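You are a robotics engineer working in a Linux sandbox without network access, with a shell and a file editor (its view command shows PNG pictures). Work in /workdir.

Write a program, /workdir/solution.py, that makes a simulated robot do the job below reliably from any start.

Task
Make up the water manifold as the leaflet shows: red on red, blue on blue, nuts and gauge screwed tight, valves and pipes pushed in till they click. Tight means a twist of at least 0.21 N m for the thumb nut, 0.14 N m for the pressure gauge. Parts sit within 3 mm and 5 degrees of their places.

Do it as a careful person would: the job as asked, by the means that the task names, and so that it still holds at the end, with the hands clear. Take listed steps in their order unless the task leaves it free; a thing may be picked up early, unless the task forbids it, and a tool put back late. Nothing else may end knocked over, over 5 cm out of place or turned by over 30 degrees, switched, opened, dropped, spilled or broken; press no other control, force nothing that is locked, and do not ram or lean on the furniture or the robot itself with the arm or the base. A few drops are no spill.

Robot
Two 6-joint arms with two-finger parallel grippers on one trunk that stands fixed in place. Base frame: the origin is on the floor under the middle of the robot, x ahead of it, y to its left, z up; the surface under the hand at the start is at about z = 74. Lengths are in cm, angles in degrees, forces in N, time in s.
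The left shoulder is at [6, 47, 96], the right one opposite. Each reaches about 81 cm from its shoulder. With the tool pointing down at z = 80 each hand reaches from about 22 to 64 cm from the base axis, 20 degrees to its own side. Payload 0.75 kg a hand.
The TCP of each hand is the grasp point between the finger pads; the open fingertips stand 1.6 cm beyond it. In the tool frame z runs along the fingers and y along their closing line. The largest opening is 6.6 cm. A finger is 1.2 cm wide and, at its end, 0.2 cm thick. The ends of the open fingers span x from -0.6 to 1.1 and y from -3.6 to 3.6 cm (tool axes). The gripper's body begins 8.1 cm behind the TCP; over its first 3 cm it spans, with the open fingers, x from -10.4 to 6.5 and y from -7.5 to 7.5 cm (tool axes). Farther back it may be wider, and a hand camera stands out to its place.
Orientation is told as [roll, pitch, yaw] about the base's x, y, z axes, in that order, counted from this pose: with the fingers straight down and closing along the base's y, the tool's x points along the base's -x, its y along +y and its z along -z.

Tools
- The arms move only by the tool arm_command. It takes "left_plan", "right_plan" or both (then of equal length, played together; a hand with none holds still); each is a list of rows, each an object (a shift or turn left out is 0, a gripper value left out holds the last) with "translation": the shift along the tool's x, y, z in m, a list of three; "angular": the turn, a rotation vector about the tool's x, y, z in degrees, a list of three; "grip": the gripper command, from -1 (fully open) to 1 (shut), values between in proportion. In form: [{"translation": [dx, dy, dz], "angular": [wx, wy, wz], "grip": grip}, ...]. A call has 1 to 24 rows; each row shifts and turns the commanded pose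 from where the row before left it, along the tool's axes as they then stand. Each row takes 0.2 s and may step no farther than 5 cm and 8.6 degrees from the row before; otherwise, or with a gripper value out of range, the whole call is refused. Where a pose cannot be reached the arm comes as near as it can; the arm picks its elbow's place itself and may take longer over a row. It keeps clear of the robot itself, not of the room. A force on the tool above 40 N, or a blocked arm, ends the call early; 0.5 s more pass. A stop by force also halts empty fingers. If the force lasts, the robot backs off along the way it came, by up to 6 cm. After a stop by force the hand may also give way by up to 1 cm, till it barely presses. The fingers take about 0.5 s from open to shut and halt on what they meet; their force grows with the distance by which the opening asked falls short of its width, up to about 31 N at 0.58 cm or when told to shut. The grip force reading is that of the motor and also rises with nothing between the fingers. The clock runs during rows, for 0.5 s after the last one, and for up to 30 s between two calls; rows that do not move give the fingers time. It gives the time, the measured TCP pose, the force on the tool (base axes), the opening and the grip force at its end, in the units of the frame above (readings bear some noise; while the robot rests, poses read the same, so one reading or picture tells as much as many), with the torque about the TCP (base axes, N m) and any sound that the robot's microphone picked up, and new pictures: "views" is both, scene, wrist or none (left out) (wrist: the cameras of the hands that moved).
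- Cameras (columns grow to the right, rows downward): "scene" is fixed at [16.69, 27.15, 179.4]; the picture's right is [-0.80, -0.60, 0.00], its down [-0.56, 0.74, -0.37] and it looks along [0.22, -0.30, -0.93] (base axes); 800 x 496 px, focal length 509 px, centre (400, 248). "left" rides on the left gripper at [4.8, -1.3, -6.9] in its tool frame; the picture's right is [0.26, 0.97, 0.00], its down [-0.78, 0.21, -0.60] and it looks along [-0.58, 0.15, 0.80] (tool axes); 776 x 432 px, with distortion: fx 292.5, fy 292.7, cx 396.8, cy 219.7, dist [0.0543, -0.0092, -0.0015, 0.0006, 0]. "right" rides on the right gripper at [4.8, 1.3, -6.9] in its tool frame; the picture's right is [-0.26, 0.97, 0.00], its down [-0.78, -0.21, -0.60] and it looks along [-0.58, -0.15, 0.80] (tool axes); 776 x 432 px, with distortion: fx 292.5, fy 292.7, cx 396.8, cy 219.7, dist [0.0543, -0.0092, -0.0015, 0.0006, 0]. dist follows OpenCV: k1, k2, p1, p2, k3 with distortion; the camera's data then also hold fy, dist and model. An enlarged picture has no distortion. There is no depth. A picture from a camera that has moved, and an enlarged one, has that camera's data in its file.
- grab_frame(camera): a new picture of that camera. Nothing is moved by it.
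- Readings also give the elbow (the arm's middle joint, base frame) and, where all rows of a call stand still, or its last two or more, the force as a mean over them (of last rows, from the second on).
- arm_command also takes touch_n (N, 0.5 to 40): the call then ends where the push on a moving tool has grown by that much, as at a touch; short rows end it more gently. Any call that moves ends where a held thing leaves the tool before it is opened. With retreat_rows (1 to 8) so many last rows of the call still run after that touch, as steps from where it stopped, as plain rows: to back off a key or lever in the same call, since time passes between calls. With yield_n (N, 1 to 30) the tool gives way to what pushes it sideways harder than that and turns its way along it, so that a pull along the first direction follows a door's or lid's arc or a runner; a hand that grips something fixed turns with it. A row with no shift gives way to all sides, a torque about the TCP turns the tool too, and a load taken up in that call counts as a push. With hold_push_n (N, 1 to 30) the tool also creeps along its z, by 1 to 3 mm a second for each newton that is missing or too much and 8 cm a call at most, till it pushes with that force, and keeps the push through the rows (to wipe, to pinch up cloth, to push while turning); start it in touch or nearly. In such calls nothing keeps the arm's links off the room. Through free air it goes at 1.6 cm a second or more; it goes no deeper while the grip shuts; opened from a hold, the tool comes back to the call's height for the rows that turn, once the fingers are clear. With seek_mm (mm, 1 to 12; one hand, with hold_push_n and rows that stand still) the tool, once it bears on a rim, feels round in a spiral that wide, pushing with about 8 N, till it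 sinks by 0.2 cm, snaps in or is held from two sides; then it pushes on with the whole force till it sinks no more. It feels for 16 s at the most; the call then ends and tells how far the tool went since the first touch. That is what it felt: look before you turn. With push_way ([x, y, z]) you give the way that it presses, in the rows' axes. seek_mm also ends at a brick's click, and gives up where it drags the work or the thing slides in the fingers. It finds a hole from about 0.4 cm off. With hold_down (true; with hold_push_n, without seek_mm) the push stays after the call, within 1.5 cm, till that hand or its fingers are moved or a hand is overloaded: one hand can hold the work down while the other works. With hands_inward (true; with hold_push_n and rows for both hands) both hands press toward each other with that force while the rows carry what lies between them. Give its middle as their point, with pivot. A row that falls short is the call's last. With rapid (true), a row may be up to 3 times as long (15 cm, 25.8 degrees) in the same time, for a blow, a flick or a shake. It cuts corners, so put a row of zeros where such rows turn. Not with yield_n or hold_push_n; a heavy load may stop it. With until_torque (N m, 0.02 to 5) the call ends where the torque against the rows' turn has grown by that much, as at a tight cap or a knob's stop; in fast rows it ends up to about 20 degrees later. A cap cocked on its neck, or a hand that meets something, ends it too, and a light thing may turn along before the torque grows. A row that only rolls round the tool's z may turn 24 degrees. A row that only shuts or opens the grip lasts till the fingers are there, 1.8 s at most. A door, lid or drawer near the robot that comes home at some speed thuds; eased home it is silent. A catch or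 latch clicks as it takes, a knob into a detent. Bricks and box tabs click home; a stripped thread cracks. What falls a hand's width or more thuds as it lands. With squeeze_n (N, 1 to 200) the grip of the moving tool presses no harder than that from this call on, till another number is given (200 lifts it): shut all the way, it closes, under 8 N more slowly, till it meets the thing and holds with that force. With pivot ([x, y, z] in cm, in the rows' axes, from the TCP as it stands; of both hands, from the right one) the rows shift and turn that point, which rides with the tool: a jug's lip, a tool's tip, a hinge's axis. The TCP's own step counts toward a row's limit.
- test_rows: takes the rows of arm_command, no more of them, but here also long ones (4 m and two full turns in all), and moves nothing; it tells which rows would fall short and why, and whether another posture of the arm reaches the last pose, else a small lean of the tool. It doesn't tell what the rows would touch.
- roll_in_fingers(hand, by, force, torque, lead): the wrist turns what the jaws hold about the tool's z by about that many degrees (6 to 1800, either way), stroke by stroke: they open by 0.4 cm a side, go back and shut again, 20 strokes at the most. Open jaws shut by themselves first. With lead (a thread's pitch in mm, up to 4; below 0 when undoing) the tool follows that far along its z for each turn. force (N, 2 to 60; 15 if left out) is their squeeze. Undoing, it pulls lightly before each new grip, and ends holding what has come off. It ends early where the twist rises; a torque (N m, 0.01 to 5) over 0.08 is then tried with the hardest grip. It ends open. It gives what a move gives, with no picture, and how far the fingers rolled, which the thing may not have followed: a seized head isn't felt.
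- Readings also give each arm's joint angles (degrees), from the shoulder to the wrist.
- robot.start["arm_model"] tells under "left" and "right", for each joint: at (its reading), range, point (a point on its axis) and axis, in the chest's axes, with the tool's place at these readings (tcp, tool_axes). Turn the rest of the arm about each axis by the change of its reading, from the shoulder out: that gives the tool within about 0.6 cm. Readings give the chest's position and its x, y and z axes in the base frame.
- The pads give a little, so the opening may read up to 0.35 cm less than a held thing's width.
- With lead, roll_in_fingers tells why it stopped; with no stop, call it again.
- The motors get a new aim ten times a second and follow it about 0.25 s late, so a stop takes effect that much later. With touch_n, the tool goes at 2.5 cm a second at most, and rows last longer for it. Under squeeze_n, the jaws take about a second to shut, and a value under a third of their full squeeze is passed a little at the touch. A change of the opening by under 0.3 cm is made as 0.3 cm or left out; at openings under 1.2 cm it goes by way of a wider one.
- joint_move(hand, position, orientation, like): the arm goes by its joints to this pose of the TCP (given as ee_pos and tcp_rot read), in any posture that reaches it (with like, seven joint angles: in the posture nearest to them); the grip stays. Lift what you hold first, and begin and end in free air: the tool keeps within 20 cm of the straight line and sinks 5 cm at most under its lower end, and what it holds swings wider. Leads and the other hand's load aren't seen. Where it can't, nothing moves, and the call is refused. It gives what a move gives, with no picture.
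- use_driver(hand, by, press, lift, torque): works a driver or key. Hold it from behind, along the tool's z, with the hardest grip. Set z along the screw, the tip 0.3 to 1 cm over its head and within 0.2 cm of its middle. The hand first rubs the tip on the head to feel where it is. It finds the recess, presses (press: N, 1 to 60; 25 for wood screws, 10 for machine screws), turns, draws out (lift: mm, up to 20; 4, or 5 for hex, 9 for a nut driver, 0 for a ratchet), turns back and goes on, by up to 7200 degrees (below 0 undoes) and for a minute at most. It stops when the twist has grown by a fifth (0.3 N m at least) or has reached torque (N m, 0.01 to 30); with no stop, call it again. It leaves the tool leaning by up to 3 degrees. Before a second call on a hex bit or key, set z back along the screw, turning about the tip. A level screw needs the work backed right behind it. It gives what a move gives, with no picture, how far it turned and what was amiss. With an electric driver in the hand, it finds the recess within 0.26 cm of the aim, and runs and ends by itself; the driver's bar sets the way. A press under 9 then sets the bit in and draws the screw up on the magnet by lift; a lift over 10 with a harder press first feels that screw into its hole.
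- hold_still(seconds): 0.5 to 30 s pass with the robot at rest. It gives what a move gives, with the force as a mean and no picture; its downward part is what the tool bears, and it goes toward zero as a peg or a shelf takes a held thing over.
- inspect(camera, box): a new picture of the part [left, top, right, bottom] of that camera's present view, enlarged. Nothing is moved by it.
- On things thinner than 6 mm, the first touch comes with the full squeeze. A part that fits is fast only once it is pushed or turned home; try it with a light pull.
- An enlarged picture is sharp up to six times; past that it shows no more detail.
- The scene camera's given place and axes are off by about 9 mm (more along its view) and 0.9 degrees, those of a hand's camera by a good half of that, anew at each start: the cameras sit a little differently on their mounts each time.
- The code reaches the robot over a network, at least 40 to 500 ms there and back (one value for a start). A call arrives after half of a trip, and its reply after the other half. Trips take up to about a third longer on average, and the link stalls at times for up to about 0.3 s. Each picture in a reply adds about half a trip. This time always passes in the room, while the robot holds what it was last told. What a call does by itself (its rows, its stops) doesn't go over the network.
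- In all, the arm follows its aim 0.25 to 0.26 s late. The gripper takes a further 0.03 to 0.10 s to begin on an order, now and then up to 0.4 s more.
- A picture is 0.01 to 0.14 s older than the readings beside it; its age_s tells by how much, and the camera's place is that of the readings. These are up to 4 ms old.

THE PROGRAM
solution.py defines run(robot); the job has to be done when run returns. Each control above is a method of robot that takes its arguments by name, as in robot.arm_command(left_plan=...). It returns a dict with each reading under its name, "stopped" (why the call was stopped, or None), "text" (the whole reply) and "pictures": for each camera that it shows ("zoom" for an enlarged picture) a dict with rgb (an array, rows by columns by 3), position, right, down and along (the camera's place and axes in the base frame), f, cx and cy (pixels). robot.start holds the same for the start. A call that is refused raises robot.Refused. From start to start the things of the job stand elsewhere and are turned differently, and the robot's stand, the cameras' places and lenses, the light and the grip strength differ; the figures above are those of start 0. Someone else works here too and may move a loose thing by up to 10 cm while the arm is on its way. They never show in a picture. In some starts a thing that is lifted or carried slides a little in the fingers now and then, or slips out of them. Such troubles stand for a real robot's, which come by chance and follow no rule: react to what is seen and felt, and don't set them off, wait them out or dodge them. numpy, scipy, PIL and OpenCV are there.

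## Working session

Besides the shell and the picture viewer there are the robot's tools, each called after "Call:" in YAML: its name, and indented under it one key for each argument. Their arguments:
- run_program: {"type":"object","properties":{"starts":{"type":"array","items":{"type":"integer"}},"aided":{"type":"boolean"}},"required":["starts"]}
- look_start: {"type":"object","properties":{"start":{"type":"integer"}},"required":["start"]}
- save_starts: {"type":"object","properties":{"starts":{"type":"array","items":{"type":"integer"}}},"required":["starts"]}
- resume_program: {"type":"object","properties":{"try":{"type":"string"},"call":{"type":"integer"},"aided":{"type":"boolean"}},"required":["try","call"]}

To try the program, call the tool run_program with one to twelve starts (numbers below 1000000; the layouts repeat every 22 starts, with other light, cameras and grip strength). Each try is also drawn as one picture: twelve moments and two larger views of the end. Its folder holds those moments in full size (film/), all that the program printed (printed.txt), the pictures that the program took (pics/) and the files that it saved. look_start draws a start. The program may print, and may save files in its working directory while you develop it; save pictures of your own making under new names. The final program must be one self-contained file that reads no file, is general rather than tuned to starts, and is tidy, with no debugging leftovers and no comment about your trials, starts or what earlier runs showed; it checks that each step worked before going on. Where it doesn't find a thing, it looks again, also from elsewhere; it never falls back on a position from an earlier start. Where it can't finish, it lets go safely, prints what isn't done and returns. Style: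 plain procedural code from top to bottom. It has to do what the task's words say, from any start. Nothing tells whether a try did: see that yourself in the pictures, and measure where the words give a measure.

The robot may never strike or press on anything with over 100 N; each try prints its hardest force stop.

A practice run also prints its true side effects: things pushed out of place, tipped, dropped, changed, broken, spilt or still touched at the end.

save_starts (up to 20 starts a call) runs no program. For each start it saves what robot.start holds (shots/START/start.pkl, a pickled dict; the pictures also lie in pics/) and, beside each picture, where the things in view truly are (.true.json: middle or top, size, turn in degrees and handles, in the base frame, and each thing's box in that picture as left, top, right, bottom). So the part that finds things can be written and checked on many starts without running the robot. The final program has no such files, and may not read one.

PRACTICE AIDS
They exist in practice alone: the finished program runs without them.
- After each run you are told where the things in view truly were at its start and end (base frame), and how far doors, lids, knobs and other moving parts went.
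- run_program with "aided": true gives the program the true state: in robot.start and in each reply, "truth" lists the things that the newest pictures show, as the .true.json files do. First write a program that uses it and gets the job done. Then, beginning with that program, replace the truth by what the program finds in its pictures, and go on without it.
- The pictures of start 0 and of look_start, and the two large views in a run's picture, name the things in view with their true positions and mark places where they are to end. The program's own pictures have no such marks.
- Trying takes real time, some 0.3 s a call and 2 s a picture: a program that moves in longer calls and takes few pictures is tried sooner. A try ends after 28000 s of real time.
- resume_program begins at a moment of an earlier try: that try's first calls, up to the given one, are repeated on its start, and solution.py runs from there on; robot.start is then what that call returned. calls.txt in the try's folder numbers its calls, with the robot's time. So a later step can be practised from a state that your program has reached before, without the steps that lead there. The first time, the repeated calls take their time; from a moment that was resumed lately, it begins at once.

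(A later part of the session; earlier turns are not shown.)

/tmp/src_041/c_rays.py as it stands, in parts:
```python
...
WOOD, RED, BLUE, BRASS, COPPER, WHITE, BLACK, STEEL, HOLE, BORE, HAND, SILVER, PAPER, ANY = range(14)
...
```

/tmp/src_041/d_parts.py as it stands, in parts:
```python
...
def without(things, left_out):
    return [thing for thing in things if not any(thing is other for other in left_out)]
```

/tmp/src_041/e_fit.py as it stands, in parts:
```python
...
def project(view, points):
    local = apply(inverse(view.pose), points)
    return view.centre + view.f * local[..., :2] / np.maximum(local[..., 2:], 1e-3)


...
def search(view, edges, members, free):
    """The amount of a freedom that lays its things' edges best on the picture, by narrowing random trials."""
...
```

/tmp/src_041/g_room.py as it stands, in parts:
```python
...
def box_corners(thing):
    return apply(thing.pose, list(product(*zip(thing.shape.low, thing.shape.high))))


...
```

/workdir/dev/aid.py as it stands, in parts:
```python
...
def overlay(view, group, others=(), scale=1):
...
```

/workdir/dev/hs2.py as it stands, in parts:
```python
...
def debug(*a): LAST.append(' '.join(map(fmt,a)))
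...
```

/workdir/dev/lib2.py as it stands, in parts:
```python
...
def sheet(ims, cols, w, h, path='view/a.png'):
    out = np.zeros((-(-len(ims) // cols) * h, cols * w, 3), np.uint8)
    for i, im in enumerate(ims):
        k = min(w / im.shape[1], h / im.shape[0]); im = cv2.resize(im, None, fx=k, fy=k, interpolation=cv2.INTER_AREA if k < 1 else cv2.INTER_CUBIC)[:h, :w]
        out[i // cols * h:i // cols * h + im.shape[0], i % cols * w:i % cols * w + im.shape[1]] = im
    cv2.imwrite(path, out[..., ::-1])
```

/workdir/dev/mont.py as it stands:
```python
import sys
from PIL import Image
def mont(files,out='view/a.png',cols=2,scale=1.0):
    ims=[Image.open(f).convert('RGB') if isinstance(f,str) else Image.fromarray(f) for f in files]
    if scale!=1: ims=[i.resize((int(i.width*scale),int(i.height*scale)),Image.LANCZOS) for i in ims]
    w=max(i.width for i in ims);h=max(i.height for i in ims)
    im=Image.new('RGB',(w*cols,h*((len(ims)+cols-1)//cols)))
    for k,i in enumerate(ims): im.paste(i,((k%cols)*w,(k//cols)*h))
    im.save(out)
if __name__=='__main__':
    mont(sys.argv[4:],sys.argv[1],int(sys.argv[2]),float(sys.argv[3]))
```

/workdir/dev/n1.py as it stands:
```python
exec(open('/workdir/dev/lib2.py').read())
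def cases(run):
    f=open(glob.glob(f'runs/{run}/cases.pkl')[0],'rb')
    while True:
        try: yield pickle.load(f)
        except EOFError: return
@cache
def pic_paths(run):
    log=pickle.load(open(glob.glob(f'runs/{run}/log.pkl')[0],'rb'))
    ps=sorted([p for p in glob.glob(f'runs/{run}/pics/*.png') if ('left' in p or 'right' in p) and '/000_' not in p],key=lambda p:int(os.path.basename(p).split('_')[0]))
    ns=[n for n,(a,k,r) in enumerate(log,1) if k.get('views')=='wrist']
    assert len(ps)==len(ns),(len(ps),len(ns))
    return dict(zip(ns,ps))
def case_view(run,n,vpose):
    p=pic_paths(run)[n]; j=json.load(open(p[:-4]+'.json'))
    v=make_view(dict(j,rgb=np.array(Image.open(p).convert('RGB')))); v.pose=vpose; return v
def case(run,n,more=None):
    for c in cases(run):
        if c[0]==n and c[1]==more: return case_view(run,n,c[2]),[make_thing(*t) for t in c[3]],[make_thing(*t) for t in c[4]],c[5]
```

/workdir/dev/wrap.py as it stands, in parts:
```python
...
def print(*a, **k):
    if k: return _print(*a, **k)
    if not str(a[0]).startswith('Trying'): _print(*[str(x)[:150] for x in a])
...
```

View /workdir/view/end_a.png

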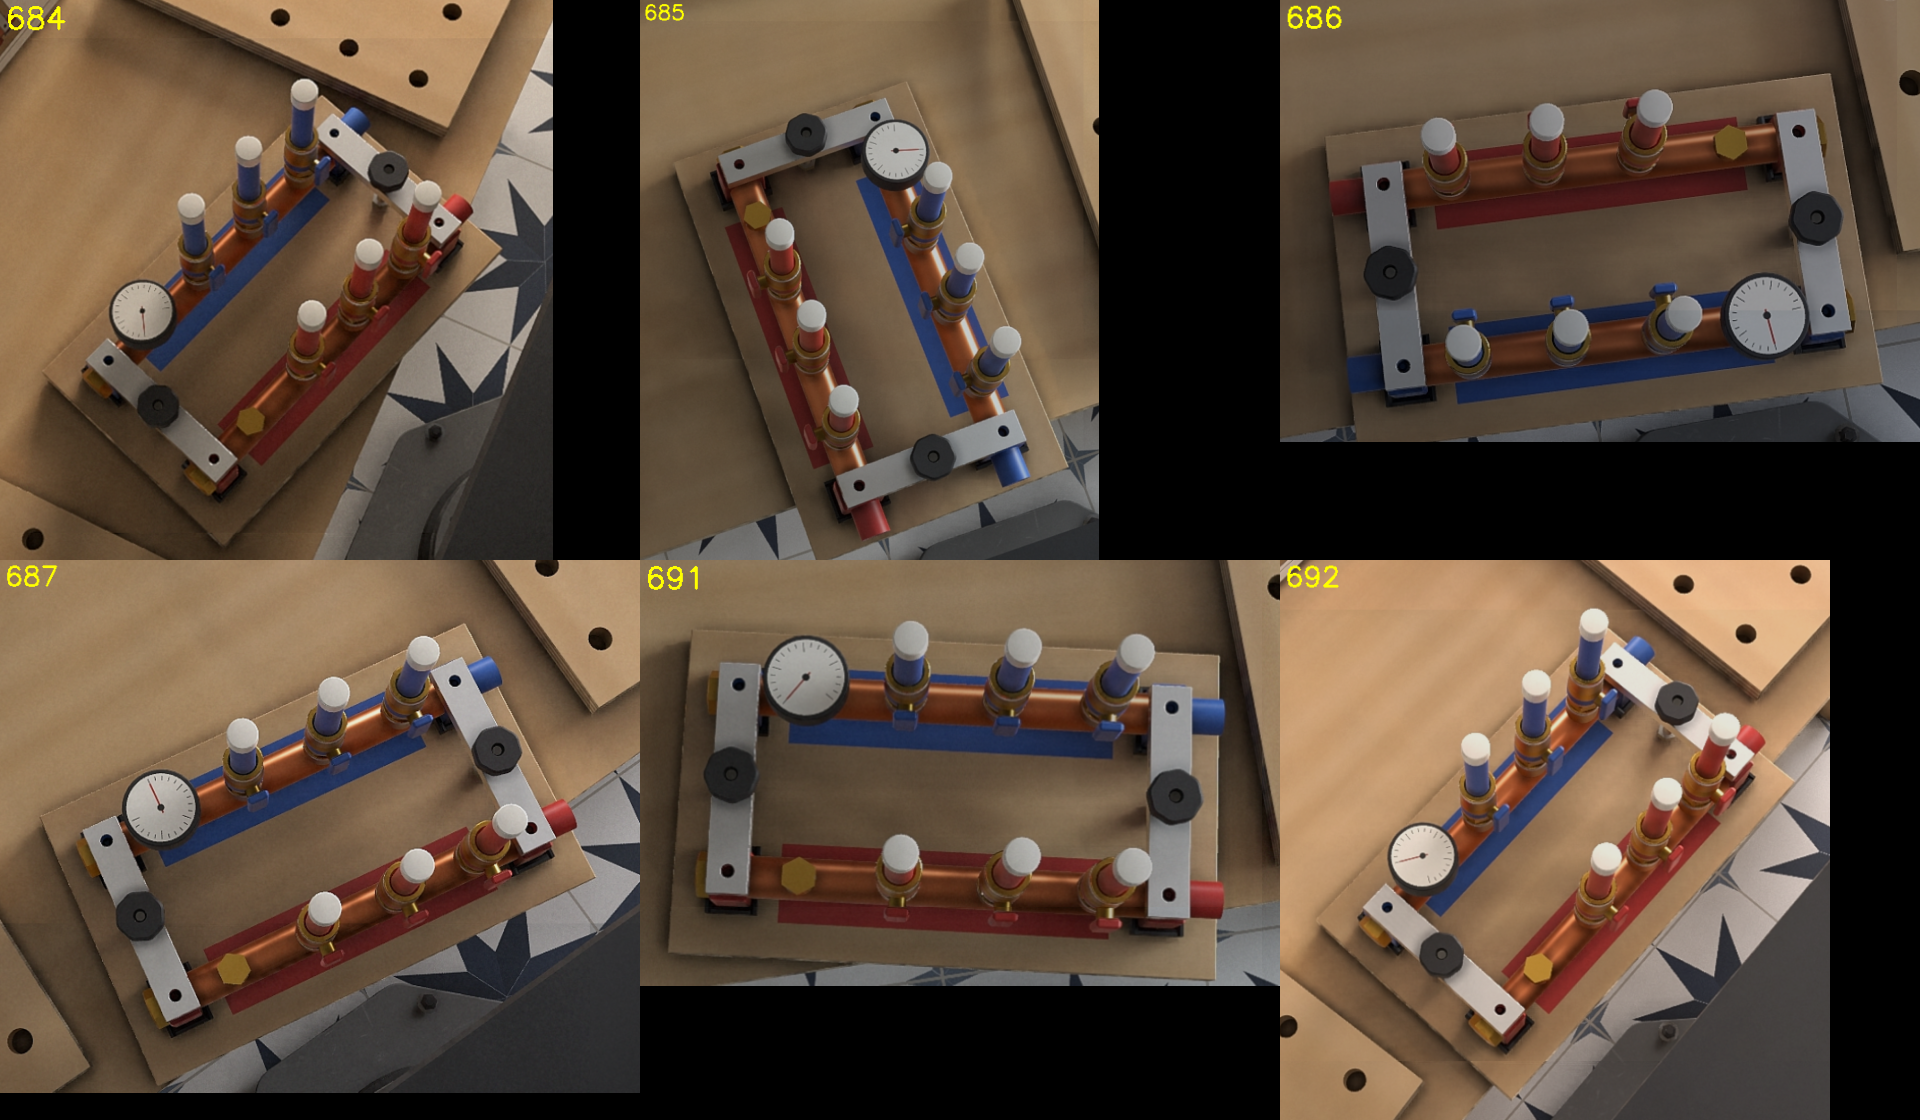

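View /workdir/view/end_b.png

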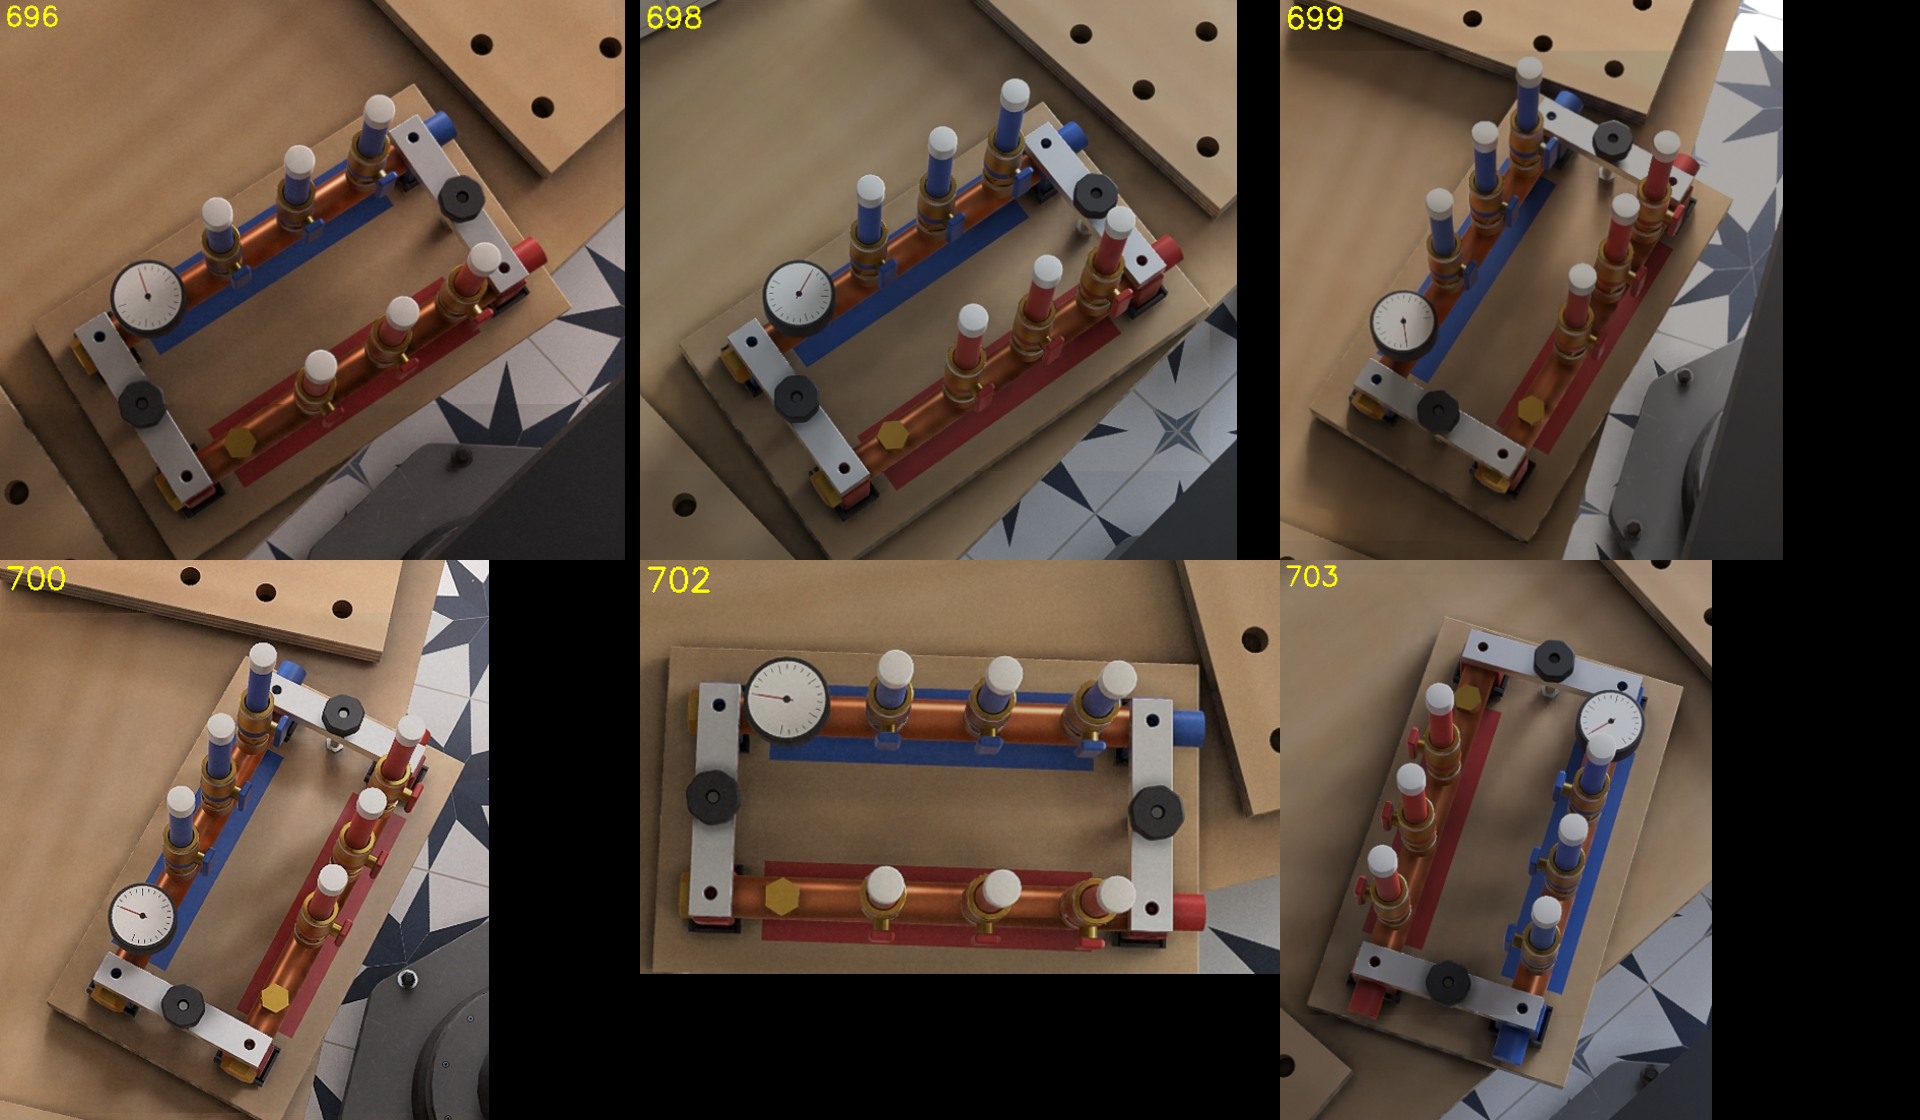

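```bash
cd /workdir && grep -n grab_frame runs/041_start702/calls.txt; ls runs/041_start702/pics/*scene.png | sort -t/ -k4 -n | xargs -n1 basename | tr '\n' ' '; head -5 runs/041_start702/calls.txt; grep -h "put gauge" runs/03[489]*/debug.txt | sed 's/.*gauge//' | head -40
```

```text
3:3 6.3 s grab_frame
107:107 225.0 s grab_frame
589:589 1223.2 s grab_frame
629:629 1277.2 s grab_frame
1137:1137 2101.4 s grab_frame
000_scene.png 004_scene.png 129_scene.png 641_scene.png 681_scene.png 1198_scene.png 1 3.1 s joint_move
2 6.2 s joint_move
3 6.3 s grab_frame
4 6.5 s inspect
5 6.8 s inspect
 True [ 0.35 -0.23  0.07  0.42 -0.11 -0.34]
 True [ 0.02 -0.01  0.01  0.62 -0.16  0.04]
 True [ 0.1   0.03  0.04 -0.03 -0.26  0.1 ]
 True [ 0.2  -0.16 -0.11  0.45  0.08 -0.01]
 True [ 0.   -0.06 -0.01 -0.04  0.13 -0.01]
 True [ 0.07 -0.04  0.08  0.05 -0.47  0.08]
 True [ 0.08 -0.01  0.02 -0.24 -0.18  0.07]
 True [ 0.12  0.09  0.08  0.31 -0.37 -0.09]
 True [ 0.05  0.03  0.01 -0.01  0.   -0.02]
 True [-0.02 -0.08  0.02 -0.4   0.45  0.15]
 True [ 0.05 -0.13  0.2   0.07 -0.43 -0.04]
 True [ 0.13  0.1  -0.    0.14 -0.29  0.16]
 True [-0.04 -0.05  0.01 -0.15  0.02 -0.03]
 True [-0.02  0.01  0.    0.33 -0.4   0.1 ]
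 True [ 0.01 -0.07  0.13 -0.12 -0.44 -0.  ]
 True [ 0.06  0.04  0.06 -0.11 -0.16  0.05]
 True [ 0.02  0.09  0.08  0.29 -0.03  0.1 ]
 True [ 0.09  0.01 -0.01  0.06  0.08  0.03]
 True [-0.06  0.01 -0.03 -0.04 -0.05  0.24]
 True [ 0.28 -0.19 -0.06  0.13 -0.11 -0.07]
 True [-0.01  0.1   0.11  0.06  0.18 -0.15]
 True [ 0.36 -0.2   0.02 -0.09 -0.02 -0.1 ]
 True [ 0.01 -0.07  0.06 -0.11 -0.35  0.03]
 True [ 0.13 -0.05  0.06 -0.02 -0.46 -0.02]
 True [0.03 0.09 0.09 0.4  0.24 0.01]
 True [ 0.08  0.09  0.04  0.42 -0.51  0.17]
 True [-0.09  0.12  0.1   0.19 -0.01 -0.09]
 True [ 0.14 -0.06 -0.02  0.01 -0.1   0.09]
 True [ 0.02  0.01 -0.02  0.05  0.04 -0.01]
 True [ 0.04 -0.02  0.04 -0.09  0.18  0.08]
 True [ 0.11 -0.11 -0.06  0.04 -0.02 -0.04]
 True [ 0.04 -0.2   0.13 -0.15  0.03 -0.06]
 True [ 0.02 -0.12  0.19 -0.28 -0.31 -0.04]
```

```bash
cd /workdir && ls runs/041_start702/pics/*.png | xargs -n1 basename | sort -n | awk -F_ '$1>570 && $1<730 && $2!="zoom.png"' | tr '\n' ' '; sed -n '560,660p' runs/041_start702/calls.txt | awk '{printf "%s:%s ",$1,$2}'
```

```text
573_right.png 577_right.png 584_left.png 589_left.png 591_left.png 596_left.png 597_left.png 603_left.png 610_left.png 618_left.png 625_left.png 635_left.png 641_scene.png 654_left.png 659_left.png 661_left.png 666_left.png 667_left.png 675_left.png 681_scene.png 694_left.png 699_left.png 703_left.png 711_left.png 712_left.png 723_left.png 560:1134.0 561:1135.5 562:1137.1 563:1146.9 564:1151.3 565:1152.8 566:1156.0 567:1156.8 568:1158.9 569:1166.7 570:1173.0 571:1179.2 572:1180.7 573:1183.9 574:1184.8 575:1186.9 576:1195.5 577:1201.4 578:1204.1 579:1204.9 580:1205.8 581:1207.2 582:1208.9 583:1209.7 584:1211.3 585:1213.0 586:1215.0 587:1220.6 588:1222.9 589:1223.2 590:1223.3 591:1223.6 592:1223.8 593:1224.0 594:1224.2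 595:1224.4 596:1224.6 597:1224.9 598:1225.1 599:1233.9 600:1235.9 601:1236.7 602:1237.6 603:1239.2 604:1240.3 605:1241.3 606:1242.3 607:1243.2 608:1245.6 609:1246.4 610:1247.9 611:1249.5 612:1250.5 613:1252.5 614:1253.3 615:1254.7 616:1256.2 617:1257.8 618:1259.2 619:1260.1 620:1260.9 621:1262.3 622:1264.0 623:1264.8 624:1266.3 625:1267.6 626:1269.7 627:1275.3 628:1277.1 629:1277.2 630:1277.4 631:1277.6 632:1277.8 633:1278.1 634:1278.3 635:1278.5 636:1278.7 637:1278.9 638:1279.1 639:1287.2 640:1289.2 641:1290.0 642:1290.8 643:1292.6 644:1293.6 645:1294.6 646:1295.7 647:1296.5 648:1298.0 649:1299.0 650:1301.0 651:1301.9 652:1303.5 653:1304.5 654:1305.5 655:1306.6 656:1308.1 657:1309.6 658:1311.3 659:1312.2 660:1313.5 
```

```bash
cd /workdir && P=runs/041_start702/pics; python3 dev/mont.py view/a.png 2 0.9 $P/625_left.png $P/635_left.png $P/667_left.png $P/675_left.png $P/712_left.png $P/723_left.png; grep -l "put gauge True \[ 0.\(35\|36\|28\)" runs/03[489]*/debug.txt
```

```text
runs/034_start308/debug.txt
runs/038_start676/debug.txt
runs/038_start678/debug.txt
```

View /workdir/view/a.png

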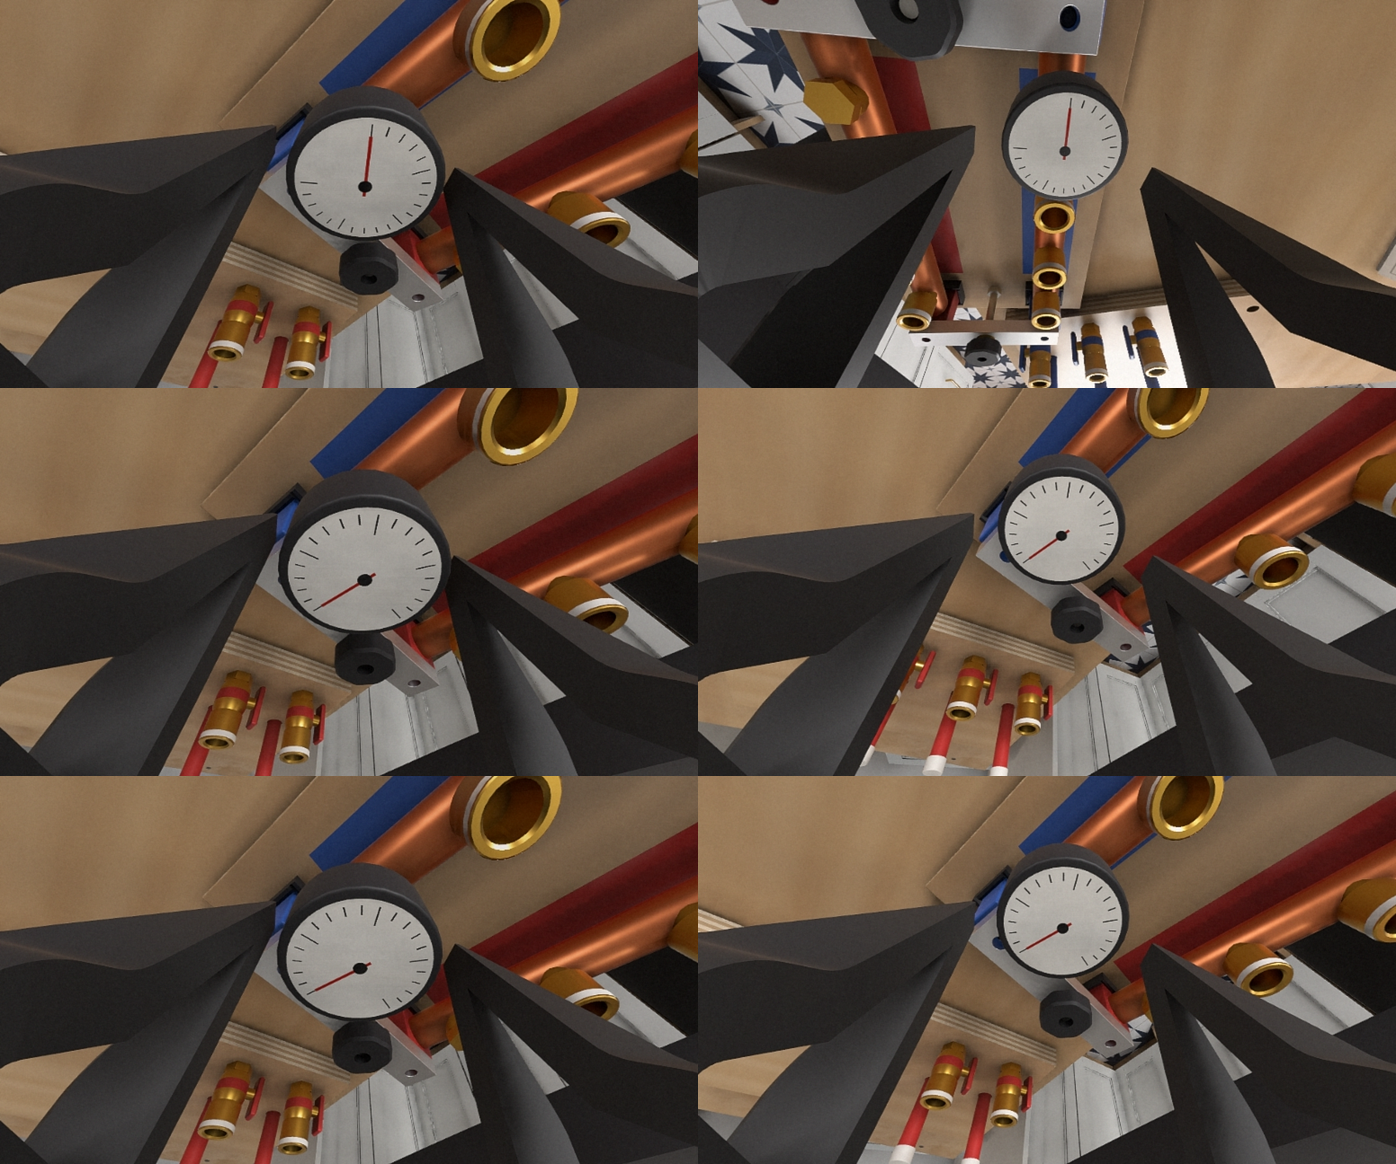

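```bash
cd /workdir && cat > /tmp/a1.py <<'E'
exec(open('/workdir/dev/n1.py').read())
import re
ims=[]
for run in ('034_start308','038_start676','038_start678','039_start661'):
    m=re.search(r'#(\d+) \S+ == put gauge.*',open(f'runs/{run}/debug.txt').read()); n=int(m[1]); print(m[0])
    v,th,ot,_=case(run,n); g=[t for t in th if t.kind=='gauge'][0]; b=[t for t in th if t.kind=='board'][0]; h=[t for t in th if t.kind=='header' and t.colour==BLUE][0]
    print(' gauge in board',(inverse(b.pose)@g.pose)[:3,3],'header in board',(inverse(b.pose)@h.pose)[:3,3])
    im=overlay(v,[g,h],without(th,[g,h])+ot,3); p=project(v,box_corners(g))*3; a=np.maximum(p.min(0),0).astype(int); c=(p.max(0)).astype(int)
    ims.append(im[a[1]:c[1],a[0]:c[0]])
sheet(ims,2,700,600)
E
python3 /tmp/a1.py
```

```text
#544 1076s == put gauge True [ 0.35 -0.23  0.07  0.42 -0.11 -0.34]
 gauge in board [-8.69  5.51  6.32] header in board [0.02 5.5  2.  ]
#623 1324s == put gauge True [ 0.28 -0.19 -0.06  0.13 -0.11 -0.07]
 gauge in board [-8.79  5.51  6.28] header in board [-0.16  5.48  2.  ]
#617 1412s == put gauge True [ 0.36 -0.2   0.02 -0.09 -0.02 -0.1 ]
 gauge in board [-8.76  5.54  6.35] header in board [-0.08  5.53  2.  ]
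#841 1786s == put gauge True [-0.09  0.12  0.1   0.19 -0.01 -0.09]
 gauge in board [-8.59  5.45  6.43] header in board [0.06 5.44 2.  ]
```

View /workdir/view/a.png

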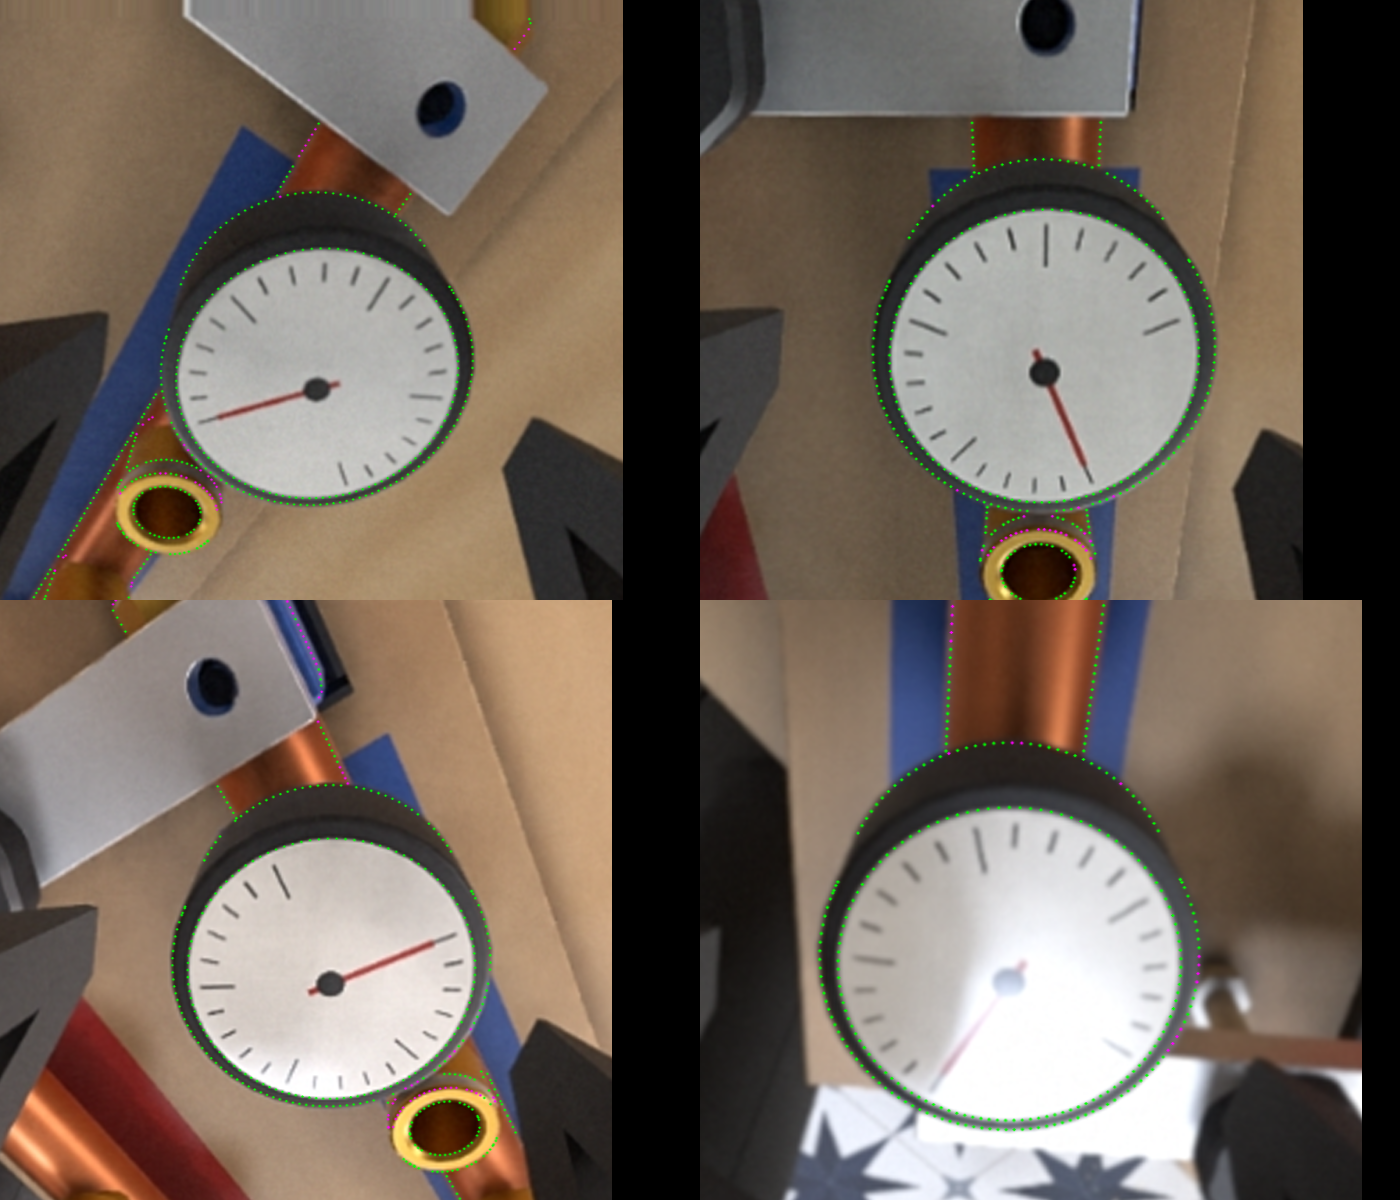

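```bash
cd /workdir && cmp solution.py /tmp/solution_041.py && echo same && wc -l solution.py && python3 -m py_compile solution.py && echo compiles && grep -n -i -E "open\(|pickle|truth|imwrite|\.save\(|debug|trial|start [0-9]" solution.py | head -20; ls; ls src dev
```

```text
same
2717 solution.py
compiles
592:    """How much the picture looks like the expected edge at pixels (edges by trials by 2)."""
599:    """The amount of a freedom that lays its things' edges best on the picture, by narrowing random trials."""
609:    trials, blur = random.normal(size=(400 * size, size)), reach / 3.5
610:    trials[0] = 0
614:        moved = pixels[:, None] + np.einsum('nij,tj->nti', motion, trials, optimize=True)
616:        score = np.clip(strength, -0.15, 0.6).mean(0) - 0.004 * (trials ** 2).sum(1)
617:        best = trials[np.argsort(-score)[:25]]
623:        trials = np.r_[best, np.repeat(best, 24, 0) + scatter]
2251:def trials_for(job, view, room, thing, spots, reach):
2256:    trials = [try_pose(view, room, group, known, pose_of(hole), hole) for hole, score in zip(holes, scores)
2259:    trials += [try_pose(view, room, group, known, other.pose) for other in lost
2265:            trials.append(try_pose(view, room, group, known, at))
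2266:    return trials
2269:def convincing(job, view, trial):
2270:    """Whether a trial lies on the table and explains the view well, and better than it would in the other colour."""
2271:    found = trial.copies[0]
2275:        return trial.gain > 5 and (trial.share > 0.5 or found.kind != 'leaflet')
2278:    least_gain = max([0.1 * trial.area, 1.5] + rivals)
2279:    return trial.share > 0.57 and trial.gain > least_gain and trial.area > 25 * (found.kind == 'bar')
2287:    trials = [trial for thing in lost.values() for trial in trials_for(job, view, room, thing, spots, reach)]
__pycache__
dev
pics
runs
shots
solution.py
src
start0
tab.py
view
dev:
P.json
aid.py
ba.py
build.sh
c1.py
c2.py
cams.py
cg.py
cg2.py
cg3.py
cg4.py
cg5.py
dl.sh
e10.py
e11.py
e12.py
e13.py
e14.py
e8.py
e9.py
ed.py
endv.py
final.sh
gs.py
hs.py
hs2.py
hs3.py
ins.py
lib.py
lib2.py
m1.py
m2.py
m3.py
m4.py
m5.py
m6.py
m7.py
m8.py
mont.py
n1.py
pshapes.py
rl.py
s2.py
sk.py
sv.py
sv2.py
t0.py
t1.py
t2.py
t3.py
t4.py
tl.py
tr.py
ts.py
vm.sh
vy.py
vy2.py
vy3.py
vy4.py
vy5.py
vy6.py
vy7.py
w0.py
wg.py
wrap.py
wrapl.py
x0.py
x_body.py
x_res.py
z1.py
z2.py
z3.py

src:
a_geom.py
b_arm_model.py
c_rays.py
d_parts.py
e_fit.py
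g_room.py
h_hands.py
i_plan.py
j_skills.py
k_find.py
l_board.py
m_main.py
```

```bash
cd /workdir && grep -n "^def " solution.py | awk -F'def ' '{print $1 $2}' | cut -c1-110 | head -220
```

```text
25:unit(v):
29:turn(vector):
34:turn_vector(rotation):
38:pose(position=(0, 0, 0), rotation=np.eye(3)):
44:flat_pose(x, y, z, yaw=0.0):
48:apply(matrix, points):
52:shifted(matrix, shift):
56:twist_pose(twist):
60:pose_twist(matrix):
64:about(frame, twist):
69:azimuth_of(vector):
73:yaw_of(matrix):
77:wrap(angle, period=360.0):
81:angle_between(a, b):
85:gap(a, b):
90:differ(a, b, distance, angle):
95:grid_over(x, y, z):
106:tool_rotation(azimuth, lean=0.0):
111:forward(shoulder, joints):
122:jacobian(shoulder, joints):
128:backward(shoulder, tools):
142:base_twist(start, end):
147:twisted(matrix, twist):
157:lathe(profile, at=(0, 0, 0), axes=np.eye(3)):
162:prism(outline, bottom, top, material, at=(0, 0, 0), axes=np.eye(3), top_outline=None):
168:rectangle(x, y):
172:box(x, y, z, material):
176:polygon(sides, radius, phase=0.0):
181:steps(length, spacing=0.12):
186:make_shape(solids):
214:hit_shape(shape, eye, rays):
239:cast(things, eye, rays):
256:outline_points(thing, eye):
285:socket(bottom, top, at=(0, 0, 0)):
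291:dark_hole(radius, x, y, top):
295:board_solids(_):
310:header_solids(colour):
326:body_solids(colour):
332:handle_solids(colour):
337:valve_solids(colour):
341:pipe_solids(colour):
346:nut_solids(_):
351:bar_solids(_):
357:gauge_solids(_):
363:tray_slots(colour):
373:tray_solids(colour):
379:leaflet_solids(_):
384:table_solids(_):
394:link_solids(size):
399:finger_solids(side, tip_material=HAND):
412:shape_of(kind, colour):
416:make_thing(kind, colour=None, at=np.eye(4)):
422:name_of(thing):
426:centre_of(thing):
430:root_of(thing):
434:is_lost(thing):
438:lift_off(thing):
445:lose(thing):
452:come_to_rest(part, place):
459:rolled_down(at):
465:of_kind(job, kind):
469:index_of(things, thing):
473:without(things, left_out):
490:colour_features(rgb):
500:make_view(picture):
515:project(view, points):
520:pixel_rays(view, pixels):
524:in_view(view, pixels, margin=3):
531:look_up(image, pixels):
536:visible_edges(view, group, others, most=1500, spacing=2.5):
571:pixel_motion(view, points, frame):
582:gradient_images(view, pixels, margin, blur):
591:edge_strength(gradients, corner, pixels, normals, weights):
598:search(view, edges, members, free):
626:edge_offsets(view, edges, reach):
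638:freedom(things, frame, spread):
644:fit(view, things, freedoms, others=(), wide=(), most=1500):
706:box_corners(thing):
710:make_room(things):
729:top_at(room, points):
734:clearance(room, points, radii=0.0):
743:spread_out(poses, points):
748:finger_section(z):
754:hand_balls():
768:hand_clearance(room, tools, openings):
775:arm_clearance(room, arm, tools, openings):
782:stand_clearance(arm, tools):
791:skin_of(kind, colour):
816:read_pose(reply, name):
821:lag_doubt(share):
825:links_of(shoulder, tool):
833:parking_pose(shoulder, eye):
844:make_arm(start, name):
856:joint_errors(joints, errors):
862:tool_at(arm, joints, errors):
867:tool_pose(arm):
871:camera_pose(arm, errors):
875:true_joints(arm, tools):
881:joints_to_read(arm, tool):
886:take_readings(job, reply):
899:learn_errors(arm, view, camera, frame, things, freedoms, others, wide):
929:fingers_of(arm, tool, kind='finger'):
933:hand_view(job, arm):
937:calibrate_camera(job, arm):
944:standing(job):
948:group_of(job, thing):
954:room_without(job, thing):
958:top_down(job):
964:move_group(job, thing, move):
969:slack_of(thing):
979:look(job, arm, focus=()):
1007:see_held(job, arm, view):
1031:see_handle(job, arm, view, valve):
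1054:forget_command(arm):
1059:send(job, arm, commands, grip=None, **options):
1081:joint_lag(arm):
1085:follow(job, arm, path, free=True, **options):
1098:learn_lag(arm, way):
1108:eased(count):
1113:glide(job, arm, goal, step=1.5, **options):
1121:miss_of(arm, goal):
1128:settle(job, arm, goal, tolerance):
1136:grip_for(width):
1140:set_opening(job, arm, width, **options):
1144:raised(arm, tool, rise):
1151:load_clearance(room, arm, tools, opening):
1160:paced(path, tools):
1168:way_over(room, arm, goal):
1184:still_held(arm):
1191:travel(job, arm, goal):
1201:is_parked(arm):
1205:park(job, arm):
1211:park_other(job, arm):
1227:width_for(kind, holds):
1237:opening_for(kind, holds):
1241:pinch(point, azimuth, lean, roll=0):
1246:closes_freely(shape, tool, width):
1254:makeshift_ways(heights, azimuths):
1261:valve_ways():
1273:end_on_cost(kind, colour, tool):
1280:grasps_of(kind, colour):
1310:posture_costs(arm, tools):
1324:can_reach(arm, tool):
1328:reach_costs(arm, tools):
1340:room_of_part(kind, colour, up):
1346:own_clearance(part, at, holds):
1352:grasp_costs(room, arm, part, at, tools):
1371:make_place(base, at, depth=0.0, cost=0.0, seat=None):
1376:pose_of(place):
1380:can_screw(holds):
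1384:hides_handle(holds):
1390:place_costs(room, arm, part, place, holds):
1400:free_holes(job, part):
1414:rest_rotation(job, part, spot, attempt, random):
1435:flat_rests(job, room, part):
1456:covers(thing, point):
1461:base_under(job, point):
1466:is_lying(part):
1470:is_on_head(part):
1474:plan_route(job, part, goals, with_rests):
1498:best_route(job, parts, goals):
1510:best_place(arm, route):
1522:make_seats():
1540:place_of(job, seat):
1547:open_seats(job):
1553:parts_for(job, seat):
1559:lying_in(job, seat):
1566:part_for(job, seat):
1583:look_at(job, arm, thing, slack=None, member=None, may_hide=False):
1603:in_sight(arm, point):
1608:look_down_at(job, arm, part, hold):
1618:hover_height(job, arm, tool, least, opening):
1626:approach(job, route):
1655:grip(job, route):
1676:reach_for(job, parts, goals):
1687:check_load(job, arm, view):
1693:lift(job, arm):
1708:tool_over(arm, place, spin, rise):
1712:height_over(arm, place):
1716:look_at_place(job, arm, place):
1722:aim(job, arm, place, spin, rise, tolerance):
1733:lower(job, arm, place, spin, rise):
1739:give_of(arm, joints):
1746:wiggle(job, arm, place, spin, rise):
1759:start_thread(job, arm, place):
1764:withstands_pull(job, arm):
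1773:meets_thread(job, arm, place, spin):
1787:goes_in(job, arm, place, spin):
1794:viewing_pose(arm, point):
1801:get_bearings(job, arm):
1815:enter(job, arm, place, spin):
1833:set_down(job, arm, place, spin):
1846:let_go(job, arm, place):
1854:press(job, arm, goal, force):
1860:has_clicked(job):
1864:push_home(job, arm, goal):
1874:push_on_top(job, arm, part):
1894:swivel(job, arm, place):
1908:twirl(job, arm, angle, step, **options):
1922:centre_on(job, arm, part, place):
1932:twist_in(arm, reply):
1936:tighten(job, arm, wanted):
1945:screw_down(job, arm, place):
1965:make_fast(job, arm, place, spin):
1983:look_at_seated(job, arm, part):
1993:finish(job, arm, place, spin):
2022:put(job, arm, place, spin):
2028:carry(job, parts, goals):
2043:fill(job, seat):
2073:balanced(view, hiding):
2086:scene_view(robot):
2104:likeness_of(features):
2115:patch_of(view, others, middle, half, cell):
2129:extent_of(view, group):
2138:evidence(view, group, others):
2147:moved_copies(group, at):
2152:rest_poses(thing, spot):
2165:sweep(view, group, others, spot, reach):
2193:best_apart(found, most):
2202:rest_on(room, thing, eye, tilts=(0,)):
```

```bash
cd /workdir && ls runs | tail -16; for d in $(ls -d runs/*041* 2>/dev/null); do echo "== $d"; ls $d | head -20; done | head -60
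```

```text
039_start672
039_start675
039_start679
040_start221
041_start684
041_start685
041_start686
041_start687
041_start691
041_start692
041_start696
041_start698
041_start699
041_start700
041_start702
041_start703
== runs/041_start684
calls.txt
film
film.png
pics
printed.txt
solution.py
== runs/041_start685
calls.txt
film
film.png
pics
printed.txt
solution.py
== runs/041_start686
calls.txt
film
film.png
pics
printed.txt
solution.py
== runs/041_start687
calls.txt
film
film.png
pics
printed.txt
solution.py
== runs/041_start691
calls.txt
film
film.png
pics
printed.txt
solution.py
== runs/041_start692
calls.txt
film
film.png
pics
printed.txt
solution.py
== runs/041_start696
calls.txt
film
film.png
pics
printed.txt
solution.py
== runs/041_start698
calls.txt
film
film.png
pics
printed.txt
solution.py
== runs/041_start699
calls.txt
film
film.png
```

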